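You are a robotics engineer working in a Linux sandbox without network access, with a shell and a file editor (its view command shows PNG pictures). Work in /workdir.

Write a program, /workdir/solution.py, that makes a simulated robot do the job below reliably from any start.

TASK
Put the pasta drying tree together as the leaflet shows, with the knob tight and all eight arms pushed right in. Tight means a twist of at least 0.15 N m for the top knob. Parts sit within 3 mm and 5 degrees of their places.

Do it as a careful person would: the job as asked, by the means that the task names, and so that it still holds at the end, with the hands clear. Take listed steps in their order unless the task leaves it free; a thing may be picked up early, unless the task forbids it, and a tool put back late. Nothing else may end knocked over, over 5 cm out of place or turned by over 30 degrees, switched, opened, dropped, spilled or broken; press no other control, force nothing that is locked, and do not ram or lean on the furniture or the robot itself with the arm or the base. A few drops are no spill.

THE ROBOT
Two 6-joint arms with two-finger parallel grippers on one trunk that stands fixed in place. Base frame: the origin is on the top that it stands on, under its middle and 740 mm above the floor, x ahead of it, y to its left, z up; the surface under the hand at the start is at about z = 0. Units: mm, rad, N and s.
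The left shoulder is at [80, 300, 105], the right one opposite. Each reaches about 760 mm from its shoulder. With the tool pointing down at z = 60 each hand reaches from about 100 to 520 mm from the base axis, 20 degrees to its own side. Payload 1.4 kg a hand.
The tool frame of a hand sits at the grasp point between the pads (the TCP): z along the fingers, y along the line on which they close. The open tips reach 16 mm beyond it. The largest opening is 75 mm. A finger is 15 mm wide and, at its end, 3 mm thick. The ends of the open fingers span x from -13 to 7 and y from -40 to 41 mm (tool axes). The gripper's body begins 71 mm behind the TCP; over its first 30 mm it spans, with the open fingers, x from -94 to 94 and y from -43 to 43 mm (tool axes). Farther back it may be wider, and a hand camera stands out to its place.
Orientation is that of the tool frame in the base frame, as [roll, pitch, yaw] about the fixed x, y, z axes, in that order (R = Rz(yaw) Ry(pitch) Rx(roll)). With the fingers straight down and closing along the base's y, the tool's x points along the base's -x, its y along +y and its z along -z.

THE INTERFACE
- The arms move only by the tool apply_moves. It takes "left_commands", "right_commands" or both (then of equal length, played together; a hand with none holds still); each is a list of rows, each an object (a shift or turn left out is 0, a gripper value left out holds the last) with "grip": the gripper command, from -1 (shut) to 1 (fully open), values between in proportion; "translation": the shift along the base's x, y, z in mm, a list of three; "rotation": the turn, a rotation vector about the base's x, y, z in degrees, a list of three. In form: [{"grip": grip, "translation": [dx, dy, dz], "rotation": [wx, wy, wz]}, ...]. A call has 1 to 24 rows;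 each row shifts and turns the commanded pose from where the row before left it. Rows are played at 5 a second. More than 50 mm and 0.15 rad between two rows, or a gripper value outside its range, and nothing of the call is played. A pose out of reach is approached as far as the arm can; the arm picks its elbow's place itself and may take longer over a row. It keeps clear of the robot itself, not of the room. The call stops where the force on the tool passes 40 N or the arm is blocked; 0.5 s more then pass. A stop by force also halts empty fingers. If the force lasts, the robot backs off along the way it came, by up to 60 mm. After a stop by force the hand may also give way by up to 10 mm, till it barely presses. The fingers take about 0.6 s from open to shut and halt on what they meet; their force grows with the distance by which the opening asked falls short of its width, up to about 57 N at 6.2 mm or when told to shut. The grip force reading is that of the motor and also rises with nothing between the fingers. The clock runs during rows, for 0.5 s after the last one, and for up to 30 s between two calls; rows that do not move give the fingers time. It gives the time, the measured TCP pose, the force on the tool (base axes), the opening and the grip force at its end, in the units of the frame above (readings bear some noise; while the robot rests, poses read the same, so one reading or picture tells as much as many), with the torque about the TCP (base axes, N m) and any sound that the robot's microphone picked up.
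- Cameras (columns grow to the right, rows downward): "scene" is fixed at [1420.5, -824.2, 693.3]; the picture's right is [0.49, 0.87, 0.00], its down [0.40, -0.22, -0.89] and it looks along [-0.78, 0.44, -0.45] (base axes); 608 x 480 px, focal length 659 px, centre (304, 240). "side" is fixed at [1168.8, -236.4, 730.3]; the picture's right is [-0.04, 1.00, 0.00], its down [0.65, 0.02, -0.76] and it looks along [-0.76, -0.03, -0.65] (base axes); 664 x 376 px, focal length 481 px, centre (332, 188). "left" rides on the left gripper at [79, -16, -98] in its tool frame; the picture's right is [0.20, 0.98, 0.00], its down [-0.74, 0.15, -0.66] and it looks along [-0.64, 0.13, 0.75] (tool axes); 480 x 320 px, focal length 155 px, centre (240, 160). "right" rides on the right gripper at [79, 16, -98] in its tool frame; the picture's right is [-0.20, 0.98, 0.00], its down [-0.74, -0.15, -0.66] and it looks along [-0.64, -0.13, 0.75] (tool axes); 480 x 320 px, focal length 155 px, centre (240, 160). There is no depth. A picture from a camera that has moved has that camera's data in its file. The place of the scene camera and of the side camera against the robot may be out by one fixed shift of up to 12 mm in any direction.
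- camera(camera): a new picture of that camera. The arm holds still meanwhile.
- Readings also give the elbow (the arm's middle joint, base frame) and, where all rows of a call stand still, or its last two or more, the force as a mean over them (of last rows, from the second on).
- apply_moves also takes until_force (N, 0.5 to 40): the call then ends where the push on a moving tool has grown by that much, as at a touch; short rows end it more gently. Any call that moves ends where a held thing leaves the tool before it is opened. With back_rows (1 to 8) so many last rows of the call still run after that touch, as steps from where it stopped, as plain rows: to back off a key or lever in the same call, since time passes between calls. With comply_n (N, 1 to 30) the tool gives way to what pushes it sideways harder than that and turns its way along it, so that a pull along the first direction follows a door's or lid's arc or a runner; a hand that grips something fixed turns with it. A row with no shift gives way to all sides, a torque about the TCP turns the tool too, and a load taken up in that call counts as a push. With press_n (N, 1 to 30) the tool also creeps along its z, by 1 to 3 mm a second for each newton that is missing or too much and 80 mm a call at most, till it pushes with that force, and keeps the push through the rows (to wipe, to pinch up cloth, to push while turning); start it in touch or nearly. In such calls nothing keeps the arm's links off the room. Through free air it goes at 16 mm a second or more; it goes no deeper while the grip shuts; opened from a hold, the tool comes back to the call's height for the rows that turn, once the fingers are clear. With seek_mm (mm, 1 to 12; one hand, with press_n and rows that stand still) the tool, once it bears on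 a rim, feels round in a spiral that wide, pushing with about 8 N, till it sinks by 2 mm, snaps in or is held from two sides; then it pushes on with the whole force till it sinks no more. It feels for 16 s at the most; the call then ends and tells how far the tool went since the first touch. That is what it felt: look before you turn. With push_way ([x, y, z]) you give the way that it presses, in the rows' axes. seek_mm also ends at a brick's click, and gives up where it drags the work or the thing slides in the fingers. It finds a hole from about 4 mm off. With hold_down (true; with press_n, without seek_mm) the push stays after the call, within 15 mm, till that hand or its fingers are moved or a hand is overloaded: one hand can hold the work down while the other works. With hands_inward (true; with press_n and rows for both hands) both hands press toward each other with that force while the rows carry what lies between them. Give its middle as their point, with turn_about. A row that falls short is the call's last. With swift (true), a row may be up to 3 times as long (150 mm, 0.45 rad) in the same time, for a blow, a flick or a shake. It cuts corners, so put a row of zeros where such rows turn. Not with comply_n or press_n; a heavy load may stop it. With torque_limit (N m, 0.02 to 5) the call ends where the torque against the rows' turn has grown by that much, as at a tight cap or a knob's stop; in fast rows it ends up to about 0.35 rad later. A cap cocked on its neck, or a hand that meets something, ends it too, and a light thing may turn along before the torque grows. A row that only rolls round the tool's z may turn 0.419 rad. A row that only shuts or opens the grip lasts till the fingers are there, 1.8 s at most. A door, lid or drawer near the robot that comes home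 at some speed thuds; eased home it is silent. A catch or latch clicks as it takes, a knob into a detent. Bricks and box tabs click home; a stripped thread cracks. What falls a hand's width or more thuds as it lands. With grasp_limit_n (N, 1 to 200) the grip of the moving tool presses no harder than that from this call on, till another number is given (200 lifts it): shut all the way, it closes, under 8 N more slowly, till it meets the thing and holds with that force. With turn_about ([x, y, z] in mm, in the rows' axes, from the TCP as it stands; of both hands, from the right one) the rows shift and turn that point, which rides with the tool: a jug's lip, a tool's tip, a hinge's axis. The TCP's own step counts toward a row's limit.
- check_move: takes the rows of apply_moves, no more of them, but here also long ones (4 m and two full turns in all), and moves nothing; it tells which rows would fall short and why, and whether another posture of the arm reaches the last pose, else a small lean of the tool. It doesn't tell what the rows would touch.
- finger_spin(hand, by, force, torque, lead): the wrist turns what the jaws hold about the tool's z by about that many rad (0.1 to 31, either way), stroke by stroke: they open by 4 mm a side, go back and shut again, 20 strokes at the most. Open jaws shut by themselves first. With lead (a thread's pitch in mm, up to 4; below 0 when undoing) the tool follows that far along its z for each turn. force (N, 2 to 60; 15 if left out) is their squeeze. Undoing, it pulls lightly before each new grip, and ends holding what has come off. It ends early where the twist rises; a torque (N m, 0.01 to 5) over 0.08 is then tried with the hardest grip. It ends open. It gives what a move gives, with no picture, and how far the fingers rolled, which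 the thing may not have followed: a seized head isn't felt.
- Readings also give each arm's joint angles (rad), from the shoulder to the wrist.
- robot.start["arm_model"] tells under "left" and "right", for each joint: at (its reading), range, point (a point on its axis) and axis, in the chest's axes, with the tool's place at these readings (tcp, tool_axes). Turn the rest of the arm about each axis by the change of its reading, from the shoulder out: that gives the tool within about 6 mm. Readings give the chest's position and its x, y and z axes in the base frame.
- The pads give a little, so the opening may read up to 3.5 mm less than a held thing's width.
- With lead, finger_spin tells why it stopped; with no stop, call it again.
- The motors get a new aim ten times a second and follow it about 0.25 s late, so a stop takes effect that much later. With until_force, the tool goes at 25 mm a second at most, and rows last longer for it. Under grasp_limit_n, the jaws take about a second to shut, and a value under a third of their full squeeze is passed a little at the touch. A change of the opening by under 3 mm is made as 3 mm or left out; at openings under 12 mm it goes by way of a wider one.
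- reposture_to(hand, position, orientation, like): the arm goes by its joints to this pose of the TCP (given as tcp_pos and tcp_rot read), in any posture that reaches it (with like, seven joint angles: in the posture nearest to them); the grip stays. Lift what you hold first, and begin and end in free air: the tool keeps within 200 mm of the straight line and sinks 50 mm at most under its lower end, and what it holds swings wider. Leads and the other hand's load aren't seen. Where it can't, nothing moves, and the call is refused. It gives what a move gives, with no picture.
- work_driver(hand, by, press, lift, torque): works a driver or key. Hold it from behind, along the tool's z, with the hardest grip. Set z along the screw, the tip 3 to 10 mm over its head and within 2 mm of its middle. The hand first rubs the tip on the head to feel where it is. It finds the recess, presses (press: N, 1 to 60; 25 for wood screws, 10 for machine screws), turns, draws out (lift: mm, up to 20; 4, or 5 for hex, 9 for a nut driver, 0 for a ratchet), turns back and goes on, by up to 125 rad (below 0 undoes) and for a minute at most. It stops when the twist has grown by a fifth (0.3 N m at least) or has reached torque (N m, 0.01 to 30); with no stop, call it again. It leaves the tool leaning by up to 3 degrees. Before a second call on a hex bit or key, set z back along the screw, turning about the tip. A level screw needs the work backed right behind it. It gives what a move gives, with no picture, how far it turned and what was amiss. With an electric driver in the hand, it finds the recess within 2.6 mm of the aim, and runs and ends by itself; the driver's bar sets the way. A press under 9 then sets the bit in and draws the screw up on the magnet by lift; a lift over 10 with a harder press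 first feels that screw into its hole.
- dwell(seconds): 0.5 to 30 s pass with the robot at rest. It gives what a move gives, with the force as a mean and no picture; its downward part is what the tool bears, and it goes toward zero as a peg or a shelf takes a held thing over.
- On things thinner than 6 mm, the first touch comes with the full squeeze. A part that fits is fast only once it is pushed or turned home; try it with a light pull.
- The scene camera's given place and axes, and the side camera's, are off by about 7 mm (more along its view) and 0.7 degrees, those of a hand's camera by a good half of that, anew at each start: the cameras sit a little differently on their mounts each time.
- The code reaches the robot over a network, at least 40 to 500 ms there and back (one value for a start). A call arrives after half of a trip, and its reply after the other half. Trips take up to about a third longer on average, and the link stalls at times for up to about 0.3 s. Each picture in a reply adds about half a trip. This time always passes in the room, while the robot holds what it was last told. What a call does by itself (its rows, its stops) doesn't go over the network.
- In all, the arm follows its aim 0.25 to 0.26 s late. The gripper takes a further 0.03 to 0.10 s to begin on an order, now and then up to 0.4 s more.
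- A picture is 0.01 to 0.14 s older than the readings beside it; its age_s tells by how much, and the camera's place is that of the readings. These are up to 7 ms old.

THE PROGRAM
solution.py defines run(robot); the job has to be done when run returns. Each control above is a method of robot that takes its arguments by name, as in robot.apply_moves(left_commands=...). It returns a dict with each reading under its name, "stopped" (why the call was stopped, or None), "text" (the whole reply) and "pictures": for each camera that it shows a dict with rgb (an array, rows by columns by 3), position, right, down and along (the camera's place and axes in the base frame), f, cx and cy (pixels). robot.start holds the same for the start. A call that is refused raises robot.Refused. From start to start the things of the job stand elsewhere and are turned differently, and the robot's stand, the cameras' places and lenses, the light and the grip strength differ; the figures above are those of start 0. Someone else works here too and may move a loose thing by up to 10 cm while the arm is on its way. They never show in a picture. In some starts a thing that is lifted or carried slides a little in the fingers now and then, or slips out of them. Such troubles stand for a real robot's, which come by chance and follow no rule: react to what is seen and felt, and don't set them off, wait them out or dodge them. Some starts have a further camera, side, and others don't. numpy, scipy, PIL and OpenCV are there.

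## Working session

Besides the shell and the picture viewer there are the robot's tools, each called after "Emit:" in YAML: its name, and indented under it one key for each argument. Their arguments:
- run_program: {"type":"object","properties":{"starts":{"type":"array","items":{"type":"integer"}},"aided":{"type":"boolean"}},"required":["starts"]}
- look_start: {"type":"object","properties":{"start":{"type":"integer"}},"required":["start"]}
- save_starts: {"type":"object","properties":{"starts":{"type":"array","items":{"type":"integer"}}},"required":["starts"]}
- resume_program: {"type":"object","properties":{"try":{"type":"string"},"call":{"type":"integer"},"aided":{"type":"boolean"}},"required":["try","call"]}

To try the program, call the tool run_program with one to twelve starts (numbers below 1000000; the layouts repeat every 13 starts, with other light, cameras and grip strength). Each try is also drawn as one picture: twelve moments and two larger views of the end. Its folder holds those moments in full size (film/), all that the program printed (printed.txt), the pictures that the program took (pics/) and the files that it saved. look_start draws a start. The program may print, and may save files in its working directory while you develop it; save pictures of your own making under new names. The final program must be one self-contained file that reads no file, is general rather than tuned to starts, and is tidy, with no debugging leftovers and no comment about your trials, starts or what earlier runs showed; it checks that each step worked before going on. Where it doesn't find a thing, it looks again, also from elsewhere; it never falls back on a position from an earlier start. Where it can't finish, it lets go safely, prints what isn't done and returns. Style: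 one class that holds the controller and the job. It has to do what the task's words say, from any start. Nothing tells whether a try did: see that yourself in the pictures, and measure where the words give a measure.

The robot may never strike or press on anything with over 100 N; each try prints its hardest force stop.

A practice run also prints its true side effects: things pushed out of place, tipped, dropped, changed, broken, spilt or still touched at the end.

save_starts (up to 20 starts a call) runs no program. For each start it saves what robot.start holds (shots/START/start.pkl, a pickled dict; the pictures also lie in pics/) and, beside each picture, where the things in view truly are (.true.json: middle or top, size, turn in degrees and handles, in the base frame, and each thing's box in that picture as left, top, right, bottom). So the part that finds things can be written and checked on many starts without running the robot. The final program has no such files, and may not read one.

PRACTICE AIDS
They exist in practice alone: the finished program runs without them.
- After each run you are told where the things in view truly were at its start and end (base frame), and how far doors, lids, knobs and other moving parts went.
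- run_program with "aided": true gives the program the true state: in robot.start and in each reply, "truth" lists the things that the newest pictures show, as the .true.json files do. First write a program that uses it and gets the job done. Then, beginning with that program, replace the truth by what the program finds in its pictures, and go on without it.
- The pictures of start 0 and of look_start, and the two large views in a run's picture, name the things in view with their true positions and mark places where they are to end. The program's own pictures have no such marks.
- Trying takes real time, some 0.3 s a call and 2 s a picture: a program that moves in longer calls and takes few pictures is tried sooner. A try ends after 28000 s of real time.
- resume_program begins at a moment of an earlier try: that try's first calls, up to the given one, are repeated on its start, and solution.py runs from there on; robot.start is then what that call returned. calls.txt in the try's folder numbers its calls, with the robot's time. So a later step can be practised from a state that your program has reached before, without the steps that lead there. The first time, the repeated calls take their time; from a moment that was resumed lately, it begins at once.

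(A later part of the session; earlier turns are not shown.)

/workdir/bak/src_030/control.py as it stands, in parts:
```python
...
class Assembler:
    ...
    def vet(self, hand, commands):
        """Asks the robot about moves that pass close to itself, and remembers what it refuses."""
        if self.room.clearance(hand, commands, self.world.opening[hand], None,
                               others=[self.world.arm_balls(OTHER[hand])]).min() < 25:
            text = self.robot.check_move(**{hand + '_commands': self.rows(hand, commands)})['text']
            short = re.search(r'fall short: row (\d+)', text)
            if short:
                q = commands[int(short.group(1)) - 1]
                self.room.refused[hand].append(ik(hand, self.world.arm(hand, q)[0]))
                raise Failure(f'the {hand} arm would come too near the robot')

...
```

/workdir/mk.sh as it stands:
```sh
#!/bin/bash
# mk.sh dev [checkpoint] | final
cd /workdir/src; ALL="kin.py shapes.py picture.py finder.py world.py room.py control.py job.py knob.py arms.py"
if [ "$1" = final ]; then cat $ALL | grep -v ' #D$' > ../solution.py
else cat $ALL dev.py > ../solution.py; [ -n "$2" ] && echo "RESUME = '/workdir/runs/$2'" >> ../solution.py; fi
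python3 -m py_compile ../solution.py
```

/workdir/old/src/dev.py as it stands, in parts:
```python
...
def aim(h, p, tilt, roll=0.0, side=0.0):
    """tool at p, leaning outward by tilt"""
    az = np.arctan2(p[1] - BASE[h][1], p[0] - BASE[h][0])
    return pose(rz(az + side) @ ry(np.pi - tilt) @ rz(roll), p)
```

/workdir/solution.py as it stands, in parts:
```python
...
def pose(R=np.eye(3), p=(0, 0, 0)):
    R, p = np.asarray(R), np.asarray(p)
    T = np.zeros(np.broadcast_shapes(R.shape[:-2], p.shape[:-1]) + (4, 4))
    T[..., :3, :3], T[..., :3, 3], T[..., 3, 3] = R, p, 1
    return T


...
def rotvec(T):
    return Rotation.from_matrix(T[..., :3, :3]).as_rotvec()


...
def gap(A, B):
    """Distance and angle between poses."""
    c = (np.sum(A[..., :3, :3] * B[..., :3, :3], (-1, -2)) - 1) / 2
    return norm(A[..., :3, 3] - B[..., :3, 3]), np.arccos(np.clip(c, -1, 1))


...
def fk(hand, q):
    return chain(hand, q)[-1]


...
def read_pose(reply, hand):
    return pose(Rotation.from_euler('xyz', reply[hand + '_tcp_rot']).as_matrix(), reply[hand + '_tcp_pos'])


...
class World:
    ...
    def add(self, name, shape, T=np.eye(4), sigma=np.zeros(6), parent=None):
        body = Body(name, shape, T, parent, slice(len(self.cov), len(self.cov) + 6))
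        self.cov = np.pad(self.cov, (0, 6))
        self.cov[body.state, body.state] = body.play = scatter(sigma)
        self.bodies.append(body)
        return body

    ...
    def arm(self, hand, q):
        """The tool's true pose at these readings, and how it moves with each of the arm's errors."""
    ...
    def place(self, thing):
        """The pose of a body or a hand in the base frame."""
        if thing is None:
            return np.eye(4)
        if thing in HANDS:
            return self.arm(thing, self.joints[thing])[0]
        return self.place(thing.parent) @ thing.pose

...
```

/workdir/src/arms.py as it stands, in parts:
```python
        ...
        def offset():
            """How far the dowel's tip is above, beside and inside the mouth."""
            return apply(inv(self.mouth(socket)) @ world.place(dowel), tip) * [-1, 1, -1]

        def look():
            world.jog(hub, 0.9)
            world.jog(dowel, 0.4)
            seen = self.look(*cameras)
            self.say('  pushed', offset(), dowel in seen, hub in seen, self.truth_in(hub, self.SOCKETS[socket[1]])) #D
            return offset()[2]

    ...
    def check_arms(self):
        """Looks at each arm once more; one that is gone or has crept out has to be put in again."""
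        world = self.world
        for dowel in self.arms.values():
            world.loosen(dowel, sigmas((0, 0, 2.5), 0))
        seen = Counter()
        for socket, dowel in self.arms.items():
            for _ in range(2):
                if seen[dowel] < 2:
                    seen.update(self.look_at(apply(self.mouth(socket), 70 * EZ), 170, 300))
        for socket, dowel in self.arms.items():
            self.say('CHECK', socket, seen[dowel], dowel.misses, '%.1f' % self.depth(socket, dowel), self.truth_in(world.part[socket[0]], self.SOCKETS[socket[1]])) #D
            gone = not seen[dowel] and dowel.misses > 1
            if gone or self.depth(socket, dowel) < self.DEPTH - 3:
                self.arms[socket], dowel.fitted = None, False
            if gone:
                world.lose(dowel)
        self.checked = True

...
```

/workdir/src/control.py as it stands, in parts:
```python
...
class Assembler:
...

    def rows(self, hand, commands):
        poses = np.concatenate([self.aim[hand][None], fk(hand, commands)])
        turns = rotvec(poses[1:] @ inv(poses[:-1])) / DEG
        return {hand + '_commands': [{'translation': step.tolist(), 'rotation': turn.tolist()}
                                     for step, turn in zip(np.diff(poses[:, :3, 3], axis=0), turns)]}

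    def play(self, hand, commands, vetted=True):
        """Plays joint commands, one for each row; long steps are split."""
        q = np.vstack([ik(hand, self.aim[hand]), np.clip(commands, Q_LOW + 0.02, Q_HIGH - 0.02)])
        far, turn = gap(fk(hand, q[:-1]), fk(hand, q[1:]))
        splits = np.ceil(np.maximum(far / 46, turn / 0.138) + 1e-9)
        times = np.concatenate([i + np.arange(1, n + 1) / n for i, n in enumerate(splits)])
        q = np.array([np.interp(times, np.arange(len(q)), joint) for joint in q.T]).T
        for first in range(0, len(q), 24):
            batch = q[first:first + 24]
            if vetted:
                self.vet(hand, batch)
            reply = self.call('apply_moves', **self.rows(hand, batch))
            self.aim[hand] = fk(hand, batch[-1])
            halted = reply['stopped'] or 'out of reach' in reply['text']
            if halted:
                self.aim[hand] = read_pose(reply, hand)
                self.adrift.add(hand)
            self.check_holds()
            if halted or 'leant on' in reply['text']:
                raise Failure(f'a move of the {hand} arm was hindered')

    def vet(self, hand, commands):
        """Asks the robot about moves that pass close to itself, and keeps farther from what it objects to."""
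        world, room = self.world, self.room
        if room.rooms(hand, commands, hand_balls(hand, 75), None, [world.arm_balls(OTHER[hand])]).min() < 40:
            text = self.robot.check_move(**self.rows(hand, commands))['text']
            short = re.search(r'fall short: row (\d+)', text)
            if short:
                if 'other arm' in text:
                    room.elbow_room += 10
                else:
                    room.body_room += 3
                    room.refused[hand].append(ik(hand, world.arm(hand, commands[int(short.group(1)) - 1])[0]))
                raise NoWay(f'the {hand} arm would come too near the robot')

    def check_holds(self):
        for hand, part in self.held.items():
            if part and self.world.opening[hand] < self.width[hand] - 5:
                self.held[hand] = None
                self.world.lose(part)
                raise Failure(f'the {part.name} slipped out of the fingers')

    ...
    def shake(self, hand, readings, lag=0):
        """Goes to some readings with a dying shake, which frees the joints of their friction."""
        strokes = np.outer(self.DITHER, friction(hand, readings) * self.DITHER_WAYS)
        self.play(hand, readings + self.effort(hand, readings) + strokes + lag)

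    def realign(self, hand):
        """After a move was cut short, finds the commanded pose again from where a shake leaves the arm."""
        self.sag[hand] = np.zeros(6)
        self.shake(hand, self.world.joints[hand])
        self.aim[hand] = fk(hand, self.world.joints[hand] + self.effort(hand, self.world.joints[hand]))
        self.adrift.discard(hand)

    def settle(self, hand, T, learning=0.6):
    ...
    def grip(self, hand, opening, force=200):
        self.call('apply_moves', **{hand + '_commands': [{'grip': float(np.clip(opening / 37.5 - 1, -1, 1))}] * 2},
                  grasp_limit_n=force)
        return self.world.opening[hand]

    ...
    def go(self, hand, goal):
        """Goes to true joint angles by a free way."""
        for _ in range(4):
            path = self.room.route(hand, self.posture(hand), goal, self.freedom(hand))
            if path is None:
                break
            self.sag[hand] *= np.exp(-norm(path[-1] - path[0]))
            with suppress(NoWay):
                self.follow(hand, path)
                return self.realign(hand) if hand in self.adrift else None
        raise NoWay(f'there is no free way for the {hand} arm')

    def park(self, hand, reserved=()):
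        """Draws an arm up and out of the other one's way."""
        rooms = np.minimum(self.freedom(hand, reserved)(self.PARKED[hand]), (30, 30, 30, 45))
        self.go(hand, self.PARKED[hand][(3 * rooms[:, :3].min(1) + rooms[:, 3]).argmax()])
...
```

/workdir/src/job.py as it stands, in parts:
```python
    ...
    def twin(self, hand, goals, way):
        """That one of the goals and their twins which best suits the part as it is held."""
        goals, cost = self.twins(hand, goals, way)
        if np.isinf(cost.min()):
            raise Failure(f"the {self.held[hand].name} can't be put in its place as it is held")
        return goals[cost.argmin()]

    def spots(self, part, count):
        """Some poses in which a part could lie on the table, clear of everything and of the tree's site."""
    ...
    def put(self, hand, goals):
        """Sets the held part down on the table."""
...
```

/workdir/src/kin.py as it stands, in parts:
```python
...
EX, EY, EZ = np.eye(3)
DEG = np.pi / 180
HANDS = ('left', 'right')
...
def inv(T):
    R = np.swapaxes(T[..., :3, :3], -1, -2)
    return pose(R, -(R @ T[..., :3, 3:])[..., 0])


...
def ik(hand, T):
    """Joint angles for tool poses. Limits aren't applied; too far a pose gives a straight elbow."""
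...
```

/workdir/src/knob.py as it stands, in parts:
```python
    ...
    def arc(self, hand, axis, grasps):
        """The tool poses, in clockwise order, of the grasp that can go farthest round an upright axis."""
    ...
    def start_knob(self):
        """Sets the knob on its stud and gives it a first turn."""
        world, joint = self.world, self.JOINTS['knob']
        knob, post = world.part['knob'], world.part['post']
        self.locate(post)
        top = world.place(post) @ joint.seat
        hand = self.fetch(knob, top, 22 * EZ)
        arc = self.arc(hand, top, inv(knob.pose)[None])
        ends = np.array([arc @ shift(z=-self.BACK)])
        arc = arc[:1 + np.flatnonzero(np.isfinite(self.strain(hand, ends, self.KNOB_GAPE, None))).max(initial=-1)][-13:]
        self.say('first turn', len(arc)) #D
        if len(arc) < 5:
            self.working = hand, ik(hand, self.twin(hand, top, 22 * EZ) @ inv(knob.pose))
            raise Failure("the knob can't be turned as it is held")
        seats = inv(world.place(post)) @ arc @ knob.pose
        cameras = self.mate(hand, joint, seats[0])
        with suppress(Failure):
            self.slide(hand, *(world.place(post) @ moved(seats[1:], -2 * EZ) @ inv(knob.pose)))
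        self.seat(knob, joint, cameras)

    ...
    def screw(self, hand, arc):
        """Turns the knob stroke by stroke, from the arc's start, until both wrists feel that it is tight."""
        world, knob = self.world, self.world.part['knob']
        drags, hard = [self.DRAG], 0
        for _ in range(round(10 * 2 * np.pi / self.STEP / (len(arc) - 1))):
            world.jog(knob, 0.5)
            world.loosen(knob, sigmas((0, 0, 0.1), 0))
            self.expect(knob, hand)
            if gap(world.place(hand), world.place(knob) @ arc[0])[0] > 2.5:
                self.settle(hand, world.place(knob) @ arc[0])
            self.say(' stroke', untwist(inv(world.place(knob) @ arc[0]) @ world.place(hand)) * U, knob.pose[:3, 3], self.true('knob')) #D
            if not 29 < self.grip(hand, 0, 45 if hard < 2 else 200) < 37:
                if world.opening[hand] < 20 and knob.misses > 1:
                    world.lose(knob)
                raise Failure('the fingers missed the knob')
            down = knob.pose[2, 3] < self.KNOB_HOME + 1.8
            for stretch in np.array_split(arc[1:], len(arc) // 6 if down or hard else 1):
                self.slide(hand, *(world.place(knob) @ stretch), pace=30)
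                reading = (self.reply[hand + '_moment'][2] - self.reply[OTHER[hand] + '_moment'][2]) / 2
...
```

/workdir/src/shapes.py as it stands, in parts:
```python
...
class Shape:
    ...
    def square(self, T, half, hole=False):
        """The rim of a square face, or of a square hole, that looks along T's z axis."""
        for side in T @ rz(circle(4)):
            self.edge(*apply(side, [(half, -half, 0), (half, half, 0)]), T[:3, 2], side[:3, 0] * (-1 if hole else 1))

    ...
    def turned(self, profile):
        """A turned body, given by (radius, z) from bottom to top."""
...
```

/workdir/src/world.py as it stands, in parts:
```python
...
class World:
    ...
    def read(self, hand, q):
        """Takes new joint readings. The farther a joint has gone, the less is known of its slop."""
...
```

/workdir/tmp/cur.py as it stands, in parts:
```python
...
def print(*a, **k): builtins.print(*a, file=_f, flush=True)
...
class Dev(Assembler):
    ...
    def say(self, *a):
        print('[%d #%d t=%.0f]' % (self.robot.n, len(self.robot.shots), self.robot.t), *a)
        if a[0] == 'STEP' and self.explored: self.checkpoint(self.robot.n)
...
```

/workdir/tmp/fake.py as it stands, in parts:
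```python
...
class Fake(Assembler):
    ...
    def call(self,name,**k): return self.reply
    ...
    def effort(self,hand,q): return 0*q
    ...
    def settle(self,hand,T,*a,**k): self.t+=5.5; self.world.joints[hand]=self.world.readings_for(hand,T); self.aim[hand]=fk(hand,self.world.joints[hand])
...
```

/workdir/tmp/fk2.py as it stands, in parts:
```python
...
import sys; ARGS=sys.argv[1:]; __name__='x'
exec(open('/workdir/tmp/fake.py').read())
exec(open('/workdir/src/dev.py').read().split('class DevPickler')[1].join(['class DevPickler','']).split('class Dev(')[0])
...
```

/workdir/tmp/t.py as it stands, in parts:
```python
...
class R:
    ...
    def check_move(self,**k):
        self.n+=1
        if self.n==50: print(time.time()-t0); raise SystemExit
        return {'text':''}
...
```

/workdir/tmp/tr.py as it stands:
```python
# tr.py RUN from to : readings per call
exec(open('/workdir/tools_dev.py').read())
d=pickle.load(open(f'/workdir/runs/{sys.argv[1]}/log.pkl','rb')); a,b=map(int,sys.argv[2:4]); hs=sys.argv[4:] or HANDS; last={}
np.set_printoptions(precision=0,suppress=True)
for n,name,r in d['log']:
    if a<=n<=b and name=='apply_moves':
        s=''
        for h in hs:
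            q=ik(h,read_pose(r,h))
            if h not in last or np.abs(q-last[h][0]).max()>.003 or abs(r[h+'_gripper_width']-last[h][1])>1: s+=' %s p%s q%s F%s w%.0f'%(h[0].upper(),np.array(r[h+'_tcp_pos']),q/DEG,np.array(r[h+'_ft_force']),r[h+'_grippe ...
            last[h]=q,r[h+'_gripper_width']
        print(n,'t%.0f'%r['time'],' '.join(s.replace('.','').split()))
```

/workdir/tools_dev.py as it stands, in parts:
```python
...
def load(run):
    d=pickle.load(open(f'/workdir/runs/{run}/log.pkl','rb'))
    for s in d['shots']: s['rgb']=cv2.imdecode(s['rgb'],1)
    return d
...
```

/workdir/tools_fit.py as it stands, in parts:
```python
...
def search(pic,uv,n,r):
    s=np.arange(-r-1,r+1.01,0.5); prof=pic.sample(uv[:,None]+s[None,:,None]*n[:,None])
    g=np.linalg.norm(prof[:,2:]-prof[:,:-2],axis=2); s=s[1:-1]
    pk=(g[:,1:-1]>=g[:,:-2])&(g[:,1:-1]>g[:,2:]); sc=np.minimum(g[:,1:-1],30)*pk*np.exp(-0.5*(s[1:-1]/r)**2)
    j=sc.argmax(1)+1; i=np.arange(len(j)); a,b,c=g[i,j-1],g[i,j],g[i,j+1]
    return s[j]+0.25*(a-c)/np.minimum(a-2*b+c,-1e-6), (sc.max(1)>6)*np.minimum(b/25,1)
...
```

```bash
cd /workdir && python3 - <<'E'
p='src/knob.py'; s=open(p).read()
s=s.replace("""            self.working = hand, ik(hand, self.twin(hand, top, 22 * EZ) @ inv(knob.pose))
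""","""            self.put(hand, self.spots(knob, 400))
""")
open(p,'w').write(s)
E
cat > tmp/b2.py <<'E'
exec(open('/workdir/tools_dev.py').read()); import glob
np.set_printoptions(precision=2,suppress=True,linewidth=200)
for f in sorted(glob.glob('tmp/plays_038*.pkl')):
    P=pickle.load(open(f,'rb'))
    for h in HANDS:
        ratio=[[[],[]] for _ in range(6)]; res=[]; eas=[]
        for p in P:
            if p['hand']!=h: continue
            C=p['commands']
            if p['kind']=='follow' and len(C)>6:
                dq=C[-1]-C[-7]; mono=np.all(np.diff(C[-7:],axis=0)*np.sign(dq)>=-1e-4,0)
                lag=(C[-1]-p['q']-(p['effort']-p['sag']))/DEG
                for j in range(6):
                    if mono[j] and abs(dq[j])>2.5*DEG: ratio[j][int(dq[j]>0)].append((lag[j],p['f'][j]/DEG))
            if p['kind']=='settle': res.append((p['wanted']-p['q'])/DEG)
        fr=[];sg=[]
        for j in range(6):
            m,pl=[np.array(x).reshape(-1,2) for x in ratio[j]]
            if len(m)>2 and len(pl)>2: a,b=np.median(m[:,0]/m[:,1]),np.median(pl[:,0]/pl[:,1]); fr.append((b-a)/2); sg.append((b+a)/2)
            else: fr.append(np.nan); sg.append(np.nan)
        print(f[-11:-4],h[0],'fric ratio',np.array(fr),'bias',np.array(sg),'settle n=%d rms'%len(res),np.sqrt(np.mean(np.square(res),0)) if res else '')
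E
./py tmp/b2.py
```

```text
start14 l fric ratio [0.71 0.83  nan 1.26 1.09 0.94] bias [ 0.01  0.32   nan  0.14  0.19 -0.06] settle n=3 rms [0.06 0.55 0.94 0.63 0.11 0.22]
start14 r fric ratio [1.39 0.9  0.92 1.1  1.29 0.76] bias [ 0.39 -0.17  0.24 -0.54  0.24  0.16] settle n=67 rms [0.1  0.23 0.39 0.35 0.18 0.17]
start17 l fric ratio [ nan 0.79 0.88 0.99  nan 1.02] bias [  nan -0.1   0.13  0.01   nan -0.07] settle n=1 rms [0.26 0.11 0.28 0.14 0.36 0.27]
start17 r fric ratio [0.86 1.03 0.96 1.16 1.06 1.31] bias [ 0.34  0.19 -0.29 -0.02  0.05  0.65] settle n=50 rms [0.1  0.14 0.22 0.2  0.15 0.2 ]
start20 l fric ratio [ nan  nan 0.98 0.95 1.22 1.01] bias [  nan   nan  0.03 -0.17  0.16 -0.05] settle n=5 rms [0.14 0.37 0.38 0.13 0.12 0.18]
start20 r fric ratio [1.07 0.97 0.87 0.88 1.2  1.08] bias [ 0.29 -0.24  0.22 -0.4  -0.09 -0.06] settle n=55 rms [0.1  0.26 0.32 0.3  0.16 0.16]
start22 l fric ratio [1.18  nan 0.81 0.98 0.78 1.28] bias [-0.16   nan  0.47 -0.64  0.12 -0.13] settle n=26 rms [0.07 0.12 0.26 0.41 0.15 0.08]
start22 r fric ratio [1.91 1.05 0.95 0.9  1.08 1.07] bias [ 0.16 -0.37  0.39 -0.41  0.02  0.46] settle n=16 rms [0.18 0.13 0.21 0.2  0.16 0.15]
start25 l fric ratio [0.91 0.83 0.97 1.19 1.09 0.91] bias [-0.04  0.12  0.   -0.22  0.12 -0.12] settle n=24 rms [0.08 0.14 0.23 0.21 0.15 0.07]
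start25 r fric ratio [1.28 1.01 0.96 0.89 1.13 1.01] bias [ 0.42 -0.23  0.25 -0.18  0.03  0.27] settle n=41 rms [0.12 0.22 0.25 0.33 0.18 0.23]
start26 l fric ratio [ nan  nan 0.82 0.69  nan 0.95] bias [  nan   nan  0.12 -0.26   nan -0.33] settle n=1 rms [0.21 0.08 0.27 0.53 0.27 0.43]
start26 r fric ratio [1.09 0.85 0.81 0.73 0.92 1.05] bias [-0.17  0.07 -0.62  0.55 -0.1  -0.04] settle n=47 rms [0.09 0.2  0.38 0.22 0.1  0.15]
```

```bash
cd /workdir && sed -n 1,150p src/arms.py; grep -h CHECK runs/038_*/log.txt | awk '{print $(NF-4), $(NF-2)}' | head -0; for s in 14 16 17 18 19 20 21 22 23 24 26; do echo -n "$s: "; grep -h CHECK runs/038_start$s/log.txt | sed -E 's/.*\) ([0-9]+) ([0-9]+) ([-0-9.]+) ?(TRUE )?([-0-9.]*).*/\1:\3\/\5/' | tr '\n' ' '; echo; done
```

```text
    # ------------------------------------------------------------ the arms of the tree

    SOCKETS = rz(circle(4)) @ shift(29, 0, 13) @ ry(np.pi / 2)  # at the mouth, with z outward and x downward
    DEPTH = 17

    def mouth(self, socket):
        return self.world.place(self.world.part[socket[0]]) @ self.SOCKETS[socket[1]]

    def aim_at(self, socket):
        """The pose of a dowel that is right in a socket, and the way out of there."""
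        mouth = self.mouth(socket)
        return mouth @ shift(z=85 - self.DEPTH), 40 * mouth[:3, 2]

    def transfers(self, dowel, goals, starts):
        """What it costs to get a dowel to each rated goal from each rated start, directly or by way of the table."""
        leaving, taking = ([min(50, *(cost.min() for cost, _ in rated.values())) for rated in some]
                           for some in (goals, starts))
        return np.minimum([[self.choose(dowel, start, goal)[0] for start in starts] for goal in goals],
                          40 + np.add.outer(leaving, taking))

    def pair(self):
        """The dowel and the socket to take next, such that those left over suit one another even if they come last."""
        world = self.world
        sockets = [socket for socket, dowel in self.arms.items() if not dowel]
        due = [socket for socket in sockets if socket[0] == sockets[0][0]]
        for hand, dowel in self.held.items():
            if dowel:
                return dowel, min(due, key=lambda socket: self.twins(hand, *self.aim_at(socket))[1].min())
        dowels = [dowel for dowel in world.dowels if not dowel.fitted]
        for dowel in dowels:
            self.locate(dowel)

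        def crowd(filled):
            return self.room.scene(dowels) + [(dowel.shape, self.aim_at(socket)[0]) for socket in filled]
        now = self.transfers(dowel, [self.rates(dowel, *self.aim_at(socket)) for socket in due],
                             [self.rates_here(loose) for loose in dowels])
        last = self.transfers(dowel, [self.rates(dowel, *self.aim_at(socket),
                                                 crowd(set(due if socket in due else sockets) - {socket}))
                                      for socket in sockets], [self.rates_here(loose, crowd(sockets)) for loose in dowels])
        last += 6 * ramp(np.array([norm((world.place(loose) - self.site)[:2, 3]) for loose in dowels]), 350, 150)

        def total(choice):
            rest = np.delete(np.delete(last, choice[0], 0), choice[1], 1)
            return now[choice] + 0.7 * rest[linear_sum_assignment(rest)].sum()
        i, j = min(np.ndindex(now.shape), key=total)
        self.say('PAIR', sockets[i], world.dowels.index(dowels[j]), '%.1f' % now[i, j], last[linear_sum_assignment(last)].round()) #D
        return dowels[j], sockets[i]

    def add_arm(self):
        self.locate(self.world.part['post'])
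        dowel, socket = self.pair()
        self.plant(self.fetch(dowel, *self.aim_at(socket)), socket)

    def plant(self, hand, socket):
        """Pushes the held dowel into a socket, following the tree as it gives way, until it goes no deeper."""
        world, dowel, hub = self.world, self.held[hand], self.world.part[socket[0]]
        mouth = self.mouth(socket)
        seat = inv(mouth) @ self.twin(hand, *self.aim_at(socket))
        tip, lift = apply(inv(seat), -self.DEPTH * EZ), 0.6

        def tool(depth):
            return self.mouth(socket) @ moved(seat, (-lift * (depth < 9), 0, self.DEPTH - depth)) @ inv(dowel.pose)

        def offset():
            """How far the dowel's tip is above, beside and inside the mouth."""
            return apply(inv(self.mouth(socket)) @ world.place(dowel), tip) * [-1, 1, -1]

        def look():
            world.jog(hub, 0.9)
            world.jog(dowel, 0.4)
            seen = self.look(*cameras)
            self.say('  pushed', offset(), dowel in seen, hub in seen, self.truth_in(hub, self.SOCKETS[socket[1]])) #D
            return offset()[2]

        def push():
            """Pushes from just before the mouth. True if the tip gets to the bottom."""
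            start, before = self.mouth(socket), 0
            self.ease(hand, tool(5))
            for count in range(11):
                depth = look()
                short, given = self.DEPTH - depth, -(inv(start) @ self.mouth(socket))[2, 3]
                self.say('   given %.1f' % given) #D
                if (short < 0.7 and given > 2) or (short < 2 and depth - before < 1 and given > 6):
                    return True
                if given > 20 or (depth < 0 and (given > 12 or count > 3)):
                    break
                goal, before = tool(depth + np.clip(13 - given, 1, 6)), depth
                self.slide(hand, blend(world.place(hand), goal, np.array(0.45)))
                self.settle(hand, goal, 0.8)
            return False

        def insert():
            for _ in range(3):
                self.slide(hand, tool(-8))
                self.centre(hand, partial(tool, -8), tip, mouth[:3, 2], cameras)
                sag = self.sag[hand].copy()
                try:
                    if push():
                        return
                finally:
                    self.sag[hand] = sag
                self.slide(hand, moved(world.place(hand), (20 + max(offset()[2], 0)) * mouth[:3, 2]))
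                look()
            raise Failure("an arm doesn't go right in")

        planned = tool(-30)
        self.travel(hand, planned, tool(25))
        self.examine(hand)
        across = unit(np.cross(world.place(world.cameras[hand])[:3, 3] - mouth[:3, 3], mouth[:3, 2]))
        cameras = self.watch(hand, apply(mouth, np.outer((2, 14, 40), EZ)),
                             [tool(-30), tool(25), tool(20) @ shift(z=-self.BACK)], 110,
                             lambda away: 3 * (away @ across) ** 2 - 3 * (away @ mouth[:3, 2] - 0.45) ** 2)
        self.expect(hub, *cameras)
        self.say('PLANT', hand, socket, cameras, offset(), ik(hand, tool(0)) / DEG) #D
        if gap(planned, tool(-30))[0] > 25 or gap(planned, tool(-30))[1] > 15 * DEG:
            raise Failure('the tree has moved')
        try:
            self.slide(hand, tool(-24))
            insert()
        except Failure:
            if self.held[hand]:
                self.back_out(hand, tool(-30))
            world.jog(hub)
            raise
        pivot = self.SOCKETS[socket[1]] @ shift(z=-8)
        world.reset(dowel, hub, pivot @ ry(3 * DEG) @ shift(z=93 - self.DEPTH), sigmas((0.2, 0.2, 1.5), 0.1),
                    scatter(sigmas((0, 0, 0.3), (0.3, 0.3, 0)), shift(z=-76)))
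        world.loosen(dowel, sigmas(0, (1, 1, 0)), world.place(hub) @ pivot)
        self.release(hand, self.gape(12, mouth[:3, 2]))
        world.jog(hub)
        self.expect(dowel, *cameras)
        self.say('PLANTED', socket, '%.1f' % self.depth(socket, dowel), self.truth_in(hub, self.SOCKETS[socket[1]])) #D
        self.arms[socket], dowel.fitted, self.checked = dowel, True, False

    def depth(self, socket, dowel):
        return -(inv(self.mouth(socket)) @ self.world.place(dowel) @ shift(z=-85))[2, 3]

    def check_arms(self):
        """Looks at each arm once more; one that is gone or has crept out has to be put in again."""
        world = self.world
        for dowel in self.arms.values():
            world.loosen(dowel, sigmas((0, 0, 2.5), 0))
        seen = Counter()
        for socket, dowel in self.arms.items():
            for _ in range(2):
                if seen[dowel] < 2:
                    seen.update(self.look_at(apply(self.mouth(socket), 70 * EZ), 170, 300))
        for socket, dowel in self.arms.items():
            self.say('CHECK', socket, seen[dowel], dowel.misses, '%.1f' % self.depth(socket, dowel), self.truth_in(world.part[socket[0]], self.SOCKETS[socket[1]])) #D
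14: 7:15.8/16.3 3:15.4/16.7 4:15.2/16.2 3:16.6/16.3 4:17.3/16.8 5:15.0/16.8 2:15.0/15.9 6:15.4/16.9 
16: 4:15.2/15.4 4:15.5/17.0 3:15.1/17.0 3:14.9/16.2 5:14.7/16.9 4:15.8/15.9 2:15.5/16.8 5:15.8/16.9 
17: 5:15.5/16.9 3:15.2/16.8 5:15.7/16.7 3:15.7/15.7 5:15.4/17.0 3:17.2/17.7 4:16.2/16.8 2:15.7/15.6 
18: 5:16.0/16.6 5:15.5/16.6 5:15.0/16.6 3:15.3/17.1 6:15.8/16.5 4:15.9/16.8 3:16.1/17.1 2:15.7/16.3 
19: 5:15.5/16.8 3:15.7/15.5 3:14.8/16.4 3:15.3/16.8 2:14.9/15.9 3:15.4/16.3 4:14.8/16.9 4:15.7/17.3 
20: 2:16.5/16.8 3:15.5/16.5 2:15.5/17.0 2:15.5/16.5 2:18.5/16.4 2:15.9/16.7 2:16.2/17.4 2:15.6/16.8 
21: 6:15.9/16.0 4:15.8/17.6 2:15.5/16.2 5:14.4/15.3 4:15.8/16.8 4:15.4/16.8 3:16.0/16.8 6:16.4/16.8 
22: 5:16.2/16.8 4:16.1/16.4 4:15.7/17.0 3:15.4/17.1 5:15.2/16.5 2:15.1/16.2 4:16.0/16.8 2:15.6/16.2 
23: 4:14.6/16.4 3:14.7/16.5 2:14.9/16.5 2:13.3/16.2 3:13.7/16.8 2:16.3/17.4 3:16.3/16.4 3:16.8/16.4 3:15.6/16.9 3:14.4/16.5 3:14.8/15.9 3:16.3/16.8 4:15.8/17.2 3:15.3/16.4 4:14.7/16.4 2:14.8/16.3 
24: 4:16.0/16.2 3:15.2/17.1 4:17.2/16.8 2:15.8/16.1 2:16.9/16.4 4:17.7/16.9 3:16.6/17.0 2:14.8/16.4 
26: 4:15.3/17.4 4:15.3/16.6 2:15.3/16.4 2:16.1/16.8 4:14.9/16.2 2:15.4/16.1 2:15.8/16.6 2:15.8/17.4 
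```

```bash
cd /workdir && sed -i 's/self.depth(socket, dowel) < self.DEPTH - 3:/self.depth(socket, dowel) < self.DEPTH - 3.7:/' src/arms.py && sed -i "s/            seen = self.look(\*cameras)\n//" src/arms.py && python3 - <<'E'
p='/workdir/src/arms.py'; s=open(p).read()
s=s.replace("""            seen = self.look(*cameras)
            self.say('  pushed', offset(), dowel in seen, hub in seen, self""","""            self.look(*cameras)
            self.say('  pushed', offset(), self""")
open(p,'w').write(s)
E
grep -n -B7 -A5 "missed the knob" runs/038_start16/log.txt | cut -c1-200; grep -B4 -A6 "hindered" runs/038_start16/log.txt | cut -c1-260; grep -h -A1 "^  |" runs/038_start*/log.txt | grep -v "^--" | grep "|" | sed -E 's/^  \| [0-9]+ //; s/[0-9]+(\.[0-9]+)?/N/g' | cut -c1-170 | sort | uniq -c | sort -rn | head -20
```

```text
168-[535 #122 t=1138]    twist 0.00 0.11 -0.09 [-4.3, 0.4, 0.9]
169-[541 #123 t=1151]  stroke [-6.7   3.77  0.61 -1.26 -0.53  3.84] [ -0.49   0.01 291.63] [([428.0, -175.0, 310.0], -145.0, 2)]
170-[543 #123 t=1157]    twist -0.01 0.07 -0.12 [5.6, -8.3, 3.3]
171-[544 #123 t=1160]    twist 0.04 0.14 -0.14 [-0.5, 0.5, -2.5]
172-[545 #123 t=1163]    twist -0.02 0.12 -0.05 [-4.6, 1.7, -1.3]
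173-[551 #124 t=1176]  stroke [-11.16   4.58  -0.1   -0.49  -0.76   2.52] [ -0.38  -0.02 291.62] [([427.0, -175.0, 310.0], 127.0, 2)]
174-  | 552 apply_moves stopped in row 1 (left hand): the held thing left the tool; the commanded pose is now the measured one ['stopped in row 1 (left hand): the held thing left the tool; the command
175:[557 #124 t=1191] FAILURE the fingers missed the knob
176-[557 #124 t=1191] STEP tighten the knob 2
177-[564 #128 t=1203] TIGHTEN left 17 -8.080570370997778
178-[564 #128 t=1203] TIGHTEN right 22 5.310775625288127
179-[566 #128 t=1208] TAKE right post [ -0.    -3.63  81.69 -87.26  87.26  55.59] [  4.23  -8.11 143.58 -13.34 -37.2  -20.92]
180-[569 #129 t=1214] hover [-0.29 -0.54  0.37  0.29  0.11  0.4 ] [0.39 0.64 0.3  0.17 0.21 0.32]
[1213 #343 t=2532] PAIR ('dark hub', 3) 1 5.7 [5. 4. 7.]
[1213 #343 t=2532] FETCH dowel direct 5.7 right detour inf None
[1213 #343 t=2532] TAKE right dowel [ -2.06   7.7    0.7   61.24  79.81 -56.11] [ 56.51  31.33  89.67  57.79 -16.13  21.58]
  | 1215 apply_moves None ['left hand out of reach, approached as far as the arm can: row 1 (row 1: joint 4 at its end (1 is at the shoulder); short by 28.0 mm and 0.07 rad)']
[1215 #343 t=2542] FAILURE a move of the left arm was hindered
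[1215 #343 t=2542] STEP push in arm 6 2
[1224 #347 t=2564] PAIR ('dark hub', 2) 3 3.8 [5. 4. 8.]
[1224 #347 t=2564] FETCH dowel direct 3.8 left detour inf None
[1224 #347 t=2564] TAKE left dowel [  0.     3.76   1.37  83.74  83.74 -58.64] [-38.74   4.33 130.78  51.22  18.97 -72.24]
[1227 #348 t=2581] hover [-0.12 -0.29 -0.    0.08  0.02 -0.17] [0.28 0.46 0.31 0.14 0.23 0.27]
[1230 #349 t=2585] at grasp [-0.24 -0.84 -0.1   0.3   0.18 -0.01]
      3 apply_moves None ["left hand out of reach, approached as far as the arm can: row N (row N: the arm can't take that pose from this posture; short by N mm and N rad)"]
      2 apply_moves None ["right hand out of reach, approached as far as the arm can: row N (row N: the arm can't take that pose from this posture; short by N mm and N rad)"]
      1 check_move None ["right hand would fall short: row N (row N: the arm can't take that pose from this posture; short by N mm and N rad; another posture of the arm reaches t
      1 apply_moves stopped in row N (left hand): the held thing left the tool; the commanded pose is now the measured one ['stopped in row N (left hand): the held thing left the
      1 apply_moves None ['left hand out of reach, approached as far as the arm can: row N (row N: joint N at its end (N is at the shoulder); short by N mm and N rad)']
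```

```bash
cd /workdir && sed -n '/tighten the knob 1/,/push in arm 1 1/p' runs/038_start16/log.txt | grep -v -E "TIGHTEN" | cut -c1-130 | tr -s ' ' | awk 'NR<6 || NR>22' | head -80;  ./py tmp/tr.py 038_start16 1205 1216 left
```

```text
[308 #100 t=641] STEP tighten the knob 1
[311 #100 t=649] TAKE right post [ -0. -3.63 81.69 -87.26 87.26 55.59] [ 3.34 -6.91 142.87 -14.55 -35.96 -19.49]
[315 #101 t=658] hover [ 0.12 -0.27 -0.22 0.09 0.08 -0.01] [0.35 0.52 0.29 0.12 0.16 0.2 ]
[318 #102 t=663] at grasp [-0.08 -0.63 0.42 -0.21 -0.04 -0.13]
[320 #102 t=671] arc 21
[421 #112 t=887] twist -0.05 0.05 -0.05 [-7.6, 4.9, -0.5]
[429 #113 t=902] stroke [-2.96 -0.49 -0.63 -0. -0.24 -0.37] [ -0.28 0.21 294.27] [([431.0, -186.0, 313.0], 113.0, 1)]
[433 #113 t=911] twist -0.01 0.1 -0.09 [-7.9, 6.4, -0.3]
[441 #114 t=926] stroke [ 5.31 -1.61 0.47 -0.13 0.14 0.45] [ -0.3 0.14 293.98] [([431.0, -186.0, 313.0], 14.0, 1)]
[445 #114 t=935] twist -0.01 0.09 -0.1 [-8.4, 5.9, -0.7]
[453 #115 t=950] stroke [-7.16 1.27 -1.66 -0.02 -0.39 -0.8 ] [ -0.3 0.22 293.65] [([432.0, -186.0, 313.0], -86.0, 2)]
[456 #115 t=955] twist -0.08 0.07 0.02 [1.5, -5.2, 3.5]
[457 #115 t=958] twist -0.04 0.06 -0.07 [-5.8, 5.2, -0.3]
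[458 #115 t=962] twist -0.04 0.04 -0.07 [-6.4, 6.3, 0.0]
[464 #116 t=975] stroke [-2.36 0.21 0.38 0.05 -0.2 -0.18] [ -0.33 0.08 293.4 ] [([431.0, -187.0, 312.0], 176.0, 1)]
[467 #116 t=981] twist -0.05 0.06 -0.04 [3.6, -6.6, 4.2]
[468 #116 t=984] twist -0.02 0.07 -0.09 [-5.5, 4.0, 0.2]
[469 #116 t=988] twist -0.01 0.1 -0.08 [-3.0, 1.7, -0.3]
[473 #117 t=995] stroke [-1.85 0.77 0.79 -0.15 -0.04 0.63] [ -0.39 -0.02 293.12] [([431.0, -186.0, 312.0], 77.0, 2)]
[476 #117 t=1001] twist -0.07 0.06 -0.01 [2.4, -4.4, 3.8]
[477 #117 t=1004] twist -0.05 0.04 -0.06 [-4.1, 4.0, -1.6]
[478 #117 t=1008] twist -0.03 0.06 -0.08 [-7.0, 5.9, -0.3]
 | 479 apply_moves None ["left hand out of reach, approached as far as the arm can: row 1 (row 1: the arm can't take that pose fr
[486 #118 t=1022] stroke [ 3.57 -0.4 0.2 -1.6 -0.66 2.81] [ -0.42 -0.06 292.87] [([432.0, -185.0, 312.0], -21.0, 2)]
[489 #118 t=1028] twist -0.09 0.05 0.02 [2.8, -7.0, 3.4]
[490 #118 t=1031] twist -0.02 0.09 -0.07 [-4.3, 3.3, 0.3]
[491 #118 t=1035] twist 0.00 0.12 -0.09 [-7.4, 3.6, 0.9]
[497 #119 t=1048] stroke [ 4.87 2.9 1.52 -1.25 -0.2 2.83] [ -0.44 -0.08 292.59] [([432.0, -183.0, 312.0], -120.0, 2)]
[500 #119 t=1054] twist -0.04 0.06 -0.07 [3.2, -6.8, 3.0]
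[501 #119 t=1057] twist 0.04 0.11 -0.17 [-3.8, 2.0, -2.1]
[502 #119 t=1060] twist -0.01 0.11 -0.07 [-6.8, 4.5, 0.1]
 | 503 apply_moves None ["left hand out of reach, approached as far as the arm can: row 1 (row 1: the arm can't take that pose fr
[508 #120 t=1074] stroke [ 2.79 0.52 1.11 -2.36 -0.48 6.08] [ -0.5 -0.15 292.29] [([431.0, -179.0, 311.0], 143.0, 2)]
[511 #120 t=1080] twist -0.02 0.06 -0.1 [4.0, -7.5, 2.5]
[512 #120 t=1083] twist 0.01 0.11 -0.1 [-2.3, 2.6, -2.9]
[513 #120 t=1087] twist -0.01 0.1 -0.07 [-5.7, 3.9, -0.1]
[519 #121 t=1100] stroke [-0.89 2.41 3.06 -2.12 -0.7 5.17] [ -0.52 -0.1 291.95] [([429.0, -176.0, 311.0], 44.0, 2)]
[522 #121 t=1105] twist 0.01 0.09 -0.14 [5.1, -7.0, 2.5]
[523 #121 t=1109] twist 0.01 0.11 -0.12 [-2.5, 1.6, -3.7]
[524 #121 t=1112] twist -0.01 0.11 -0.07 [-4.6, 1.4, -0.3]
[530 #122 t=1125] stroke [-1.81 4.49 1.63 -1.65 -0.51 4.69] [ -0.54 -0.07 291.66] [([428.0, -176.0, 311.0], -54.0, 2)]
[533 #122 t=1131] twist 0.00 0.06 -0.15 [6.0, -9.2, 3.0]
[534 #122 t=1134] twist 0.05 0.12 -0.17 [-1.3, 0.7, -2.7]
[535 #122 t=1138] twist 0.00 0.11 -0.09 [-4.3, 0.4, 0.9]
[541 #123 t=1151] stroke [-6.7 3.77 0.61 -1.26 -0.53 3.84] [ -0.49 0.01 291.63] [([428.0, -175.0, 310.0], -145.0, 2)]
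[543 #123 t=1157] twist -0.01 0.07 -0.12 [5.6, -8.3, 3.3]
[544 #123 t=1160] twist 0.04 0.14 -0.14 [-0.5, 0.5, -2.5]
[545 #123 t=1163] twist -0.02 0.12 -0.05 [-4.6, 1.7, -1.3]
[551 #124 t=1176] stroke [-11.16 4.58 -0.1 -0.49 -0.76 2.52] [ -0.38 -0.02 291.62] [([427.0, -175.0, 310.0], 127.0, 2)]
 | 552 apply_moves stopped in row 1 (left hand): the held thing left the tool; the commanded pose is now the measured one ['stopp
[557 #124 t=1191] FAILURE the fingers missed the knob
[557 #124 t=1191] STEP tighten the knob 2
[566 #128 t=1208] TAKE right post [ -0. -3.63 81.69 -87.26 87.26 55.59] [ 4.23 -8.11 143.58 -13.34 -37.2 -20.92]
[569 #129 t=1214] hover [-0.29 -0.54 0.37 0.29 0.11 0.4 ] [0.39 0.64 0.3 0.17 0.21 0.32]
[572 #130 t=1219] at grasp [ 0.56 -1.38 0.58 0.47 -0.15 -0.11]
[574 #130 t=1227] arc 17
[583 #132 t=1246] stroke [-7.5 -3.64 1.68 -2.36 -2.33 3.53] [ -0.42 -0.32 291.69] [([419.0, -180.0, 310.0], 123.0, 0)]
[585 #132 t=1252] twist -0.06 0.06 -0.03 [2.1, -4.6, 2.7]
[586 #132 t=1256] twist -0.06 0.06 -0.03 [-4.7, 5.1, 0.1]
[592 #133 t=1268] stroke [-6.71 0.33 3.62 -2.37 -1.74 3.27] [ -0.35 -0.32 291.58] [([420.0, -179.0, 310.0], 42.0, 0)]
[594 #133 t=1274] twist -0.02 0.07 -0.08 [3.5, -5.4, 3.0]
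[595 #133 t=1278] twist 0.32 0.43 -0.41 [-7.0, 3.1, -0.1]
[600 #133 t=1290] STEP push in arm 1 1
1206 t2521 L p[ 391 -118 360] q[-35 34 87 -87 76 62] F[-2 0 1] w46
1207 t2526 L p[ 391 -118 360] q[-35 35 87 -88 76 62] F[-1 0 1] w46
1210 t2529 
1211 t2532 
1214 t2541 
1215 t2542 
```

```bash
cd /workdir && grep -H "out of reach" runs/038_start*/log.txt | sed -E 's/runs.038_start//; s/.log.txt:  \| / /; s/apply_moves None//; s/approached as far as the arm can//' | cut -c1-200; ./py tmp/tr.py 038_start16 474 486 left;  ./py tmp/tr.py 038_start22 807 812 right; ./py tmp/tr.py 038_start22 965 969 right
```

```text
16 479  ["left hand out of reach, : row 1 (row 1: the arm can't take that pose from this posture; short by 0.0 mm and 0.052 rad)"]
16 503  ["left hand out of reach, : row 1 (row 1: the arm can't take that pose from this posture; short by 0.0 mm and 0.07 rad)"]
16 1215  ['left hand out of reach, : row 1 (row 1: joint 4 at its end (1 is at the shoulder); short by 28.0 mm and 0.07 rad)']
22 810  ["right hand out of reach, : row 1 (row 1: the arm can't take that pose from this posture; short by 0.0 mm and 0.052 rad)"]
22 968  ["right hand out of reach, : row 1 (row 1: the arm can't take that pose from this posture; short by 0.0 mm and 0.052 rad)"]
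23 1322  ["left hand out of reach, : row 21 (row 21: the arm can't take that pose from this posture; short by 9.0 mm and 0.035 rad)"]
474 t998 L p[ 414 -184 338] q[-68 40 46 5 -64 -5] F[-2 7 -1] w32
476 t1001 L p[ 418 -182 345] q[-59 21 78 -12 -20 -2] F[ 2 -4 4] w32
477 t1004 L p[ 421 -186 343] q[-46 23 76 -14 27 -2] F[-4 4 -2] w32
478 t1008 L p[ 420 -190 338] q[-39 41 49 -9 64 -5] F[-7 6 -0] w32
479 t1009 L p[ 420 -190 339] q[-39 41 49 -9 64 -5] F[ 2 -3 2] w56
481 t1015 L p[ 414 -183 338] q[-68 41 46 2 -66 -2] F[-3 9 -4] w56
483 t1016 
486 t1022 L p[ 415 -184 334] q[-68 42 44 4 -66 -2] F[-0 -2 0] w56
807 t1528 R p[ 296 -132 318] q[ 7 -14 90 70 -67 -54] F[-2 1 0] w32
808 t1534 R p[ 294 -134 317] q[ 55 -32 108 41 41 19] F[ 0 -2 -3] w32
809 t1537 R p[ 294 -135 316] q[ 63 -16 93 67 64 52] F[ 2 -4 -0] w32
810 t1538 R p[ 294 -136 315] q[ 63 -16 93 67 64 51] F[-0 0 0] w56
811 t1544 R p[ 296 -133 318] q[ 7 -16 92 68 -65 -54] F[-3 3 -5] w56
812 t1546 R p[ 294 -133 318] q[ 7 -15 90 71 -66 -58] F[-3 3 -4] w56
966 t1912 R p[ 301 -130 317] q[ 7 -12 89 71 -66 -56] F[-2 2 -1] w32
967 t1916 R p[ 298 -128 316] q[ 24 -34 109 38 -25 -11] F[ 1 -3 3] w32
968 t1918 R p[ 298 -128 316] q[ 24 -34 109 38 -25 -11] F[ 1 -1 1] w56
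969 t1922 R p[ 305 -125 358] q[ 36 -29 96 45 -0 -0] F[-1 -1 -5] w56
```

```bash
cd /workdir && python3 - <<'E'
p='/workdir/src/control.py'; s=open(p).read()
s=s.replace('''    def rows(self, hand, commands):
        poses = np.concatenate([self.aim[hand][None], fk(hand, commands)])
        turns = rotvec(poses[1:] @ inv(poses[:-1])) / DEG
        return {hand + '_commands': [{'translation': step.tolist(), 'rotation': turn.tolist()}
                                     for step, turn in zip(np.diff(poses[:, :3, 3], axis=0), turns)]}
''','''    def rows(self, hand, commands):
        poses = np.concatenate([self.aim[hand][None], fk(hand, commands)])
        turns = rotvec(poses[1:] @ inv(poses[:-1])) / DEG
        return [{'translation': step.tolist(), 'rotation': turn.tolist()}
                for step, turn in zip(np.diff(poses[:, :3, 3], axis=0), turns)]

    def send(self, hand, rows, aim, **options):
        """Plays rows that end at a commanded pose. False if they are cut short, which leaves that pose adrift."""
        reply = self.call('apply_moves', **{hand + '_commands': rows}, **options)
        halted = reply['stopped'] or 'out of reach' in reply['text']
        self.aim[hand] = read_pose(reply, hand) if halted else aim
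        if halted:
            self.adrift.add(hand)
        return not halted and 'leant on' not in reply['text']
''')
s=s.replace('''            reply = self.call('apply_moves', **self.rows(hand, batch))
            self.aim[hand] = fk(hand, batch[-1])
            halted = reply['stopped'] or 'out of reach' in reply['text']
            if halted:
                self.aim[hand] = read_pose(reply, hand)
                self.adrift.add(hand)
            self.check_holds()
            if halted or 'leant on' in reply['text']:
''','''            played = self.send(hand, self.rows(hand, batch), fk(hand, batch[-1]))
            self.check_holds()
            if not played:
''')
s=s.replace("self.robot.check_move(**self.rows(hand, commands))['text']","self.robot.check_move(**{hand + '_commands': self.rows(hand, commands)})['text']")
s=s.replace('''        """After a move was cut short, finds the commanded pose again from where a shake leaves the arm."""
        self.sag[hand] = np.zeros(6)
        self.shake(hand, self.world.joints[hand])
        self.aim[hand] = fk(hand, self.world.joints[hand] + self.effort(hand, self.world.joints[hand]))
        self.adrift.discard(hand)
''','''        """If a move was cut short, finds the commanded pose again from where a shake leaves the arm."""
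        if hand in self.adrift:
            self.sag[hand] = np.zeros(6)
            self.shake(hand, self.world.joints[hand])
            self.aim[hand] = fk(hand, self.world.joints[hand] + self.effort(hand, self.world.joints[hand]))
            self.adrift.discard(hand)
''')
s=s.replace("return self.realign(hand) if hand in self.adrift else None","return self.realign(hand)")
s=s.replace('''        self.call('apply_moves', **{hand + '_commands': [{'grip': float(np.clip(opening / 37.5 - 1, -1, 1))}] * 2},
                  grasp_limit_n=force)
''','''        self.send(hand, [{'grip': float(np.clip(opening / 37.5 - 1, -1, 1))}] * 2, self.aim[hand], grasp_limit_n=force)
''')
open(p,'w').write(s)
p='/workdir/src/knob.py'; s=open(p).read()
s=s.replace('''            if gap(world.place(hand), world.place(knob) @ arc[0])[0] > 2.5:
                self.settle(hand, world.place(knob) @ arc[0])
''','''            self.realign(hand)
            for allowed in (2.5, 3.5, 4.5):
                miss, turn = gap(world.place(hand), world.place(knob) @ arc[0])
                if miss > allowed or turn > allowed * DEG:
                    self.settle(hand, world.place(knob) @ arc[0])
''')
open(p,'w').write(s)
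p='/workdir/tmp/fake.py'; s=open(p).read()
open(p,'w').write(s)
E
cat sm; ./mk.sh final; python3 -m pyflakes solution.py 2>&1 | head; awk 'length>120' solution.py | wc -l; wc -l solution.py
```

```text
#!/bin/bash
# sm RUNNUMBER [starts] : failures and other notable lines
n=$1; shift
for d in $(if [ $# = 0 ]; then ls -d /workdir/runs/${n}_start* | sort -V; else for s in "$@"; do echo /workdir/runs/${n}_start$s; done; fi); do
echo "=== $(basename $d) $(grep -o 'END.*' $d/log.txt)"; awk '/STEP/{st=$0; sub(/.*STEP /,"",st)} /FAILURE|  \| |Error|Not done|event.*found/{ if ($0 ~ /event/ && st ~ /look over/) next; print st " :: " $0}' $d/log.txt | sed 's/  */ /g; s/np.float64//g' | cut -c1-${W:-170} | uniq | head -${N:-14}
done
python3.13: No module named pyflakes
10
2379 solution.py
```

```bash
cd /workdir && grep -n "def send" -A9 src/control.py && grep -n "allowed in" -B3 -A4 src/knob.py && awk 'length>120 {print FILENAME": "FNR": "length}' solution.py && cat > tmp/lint.py <<'E'
import ast,sys,re,collections
src=open('/workdir/solution.py').read(); t=ast.parse(src)
words=collections.Counter(re.findall(r'[A-Za-z_]\w*',src))
for n in ast.walk(t):
    if isinstance(n,(ast.FunctionDef,ast.ClassDef)) and words[n.name]<2: print('unused def',n.name)
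    if isinstance(n,ast.FunctionDef):
        st={x.id for x in ast.walk(n) if isinstance(x,ast.Name) and isinstance(x.ctx,ast.Store)}|{a.arg for a in n.args.args}
        ld={x.id for x in ast.walk(n) if isinstance(x,ast.Name) and isinstance(x.ctx,ast.Load)}
        u=st-ld-{'_','self'}
        if u: print('unused local',n.name,u)
    if isinstance(n,(ast.Import,ast.ImportFrom)):
        for a in n.names:
            if words[a.asname or a.name]<2: print('unused import',a.name)
attrs_s={x.attr for x in ast.walk(t) if isinstance(x,ast.Attribute) and isinstance(x.ctx,ast.Store)}
attrs_l={x.attr for x in ast.walk(t) if isinstance(x,ast.Attribute) and isinstance(x.ctx,ast.Load)}
print('attrs never read',attrs_s-attrs_l)
print('consts',[w for w,c in words.items() if c==1 and w.isupper() and len(w)>2])
print([l for l in src.split('\n') if re.search(r'say\(|truth|pickle|open\(',l)])
E
python3 tmp/lint.py
```

```text
67:    def send(self, hand, rows, aim, **options):
68-        """Plays rows that end at a commanded pose. False if they are cut short, which leaves that pose adrift."""
69-        reply = self.call('apply_moves', **{hand + '_commands': rows}, **options)
70-        halted = reply['stopped'] or 'out of reach' in reply['text']
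71-        self.aim[hand] = read_pose(reply, hand) if halted else aim
72-        if halted:
73-            self.adrift.add(hand)
74-        return not halted and 'leant on' not in reply['text']
75-
76-    def play(self, hand, commands, vetted=True):
104-            world.loosen(knob, sigmas((0, 0, 0.1), 0))
105-            self.expect(knob, hand)
106-            self.realign(hand)
107:            for allowed in (2.5, 3.5, 4.5):
108-                miss, turn = gap(world.place(hand), world.place(knob) @ arc[0])
109-                if miss > allowed or turn > allowed * DEG:
110-                    self.settle(hand, world.place(knob) @ arc[0])
111-            self.say(' stroke', untwist(inv(world.place(knob) @ arc[0]) @ world.place(hand)) * U, knob.pose[:3, 3], self.true('knob')) #D
solution.py: 950: 121
solution.py: 1111: 126
solution.py: 1148: 129
solution.py: 1255: 125
solution.py: 1401: 123
solution.py: 1652: 125
solution.py: 1684: 121
solution.py: 1943: 121
solution.py: 2209: 123
solution.py: 2375: 121
unused def yaw_of
unused local route {'hand'}
attrs never read {'heights'}
consts ['CV_32F', 'INTER_LINEAR', 'BORDER_REPLICATE', 'MORPH_OPEN']
[]
```

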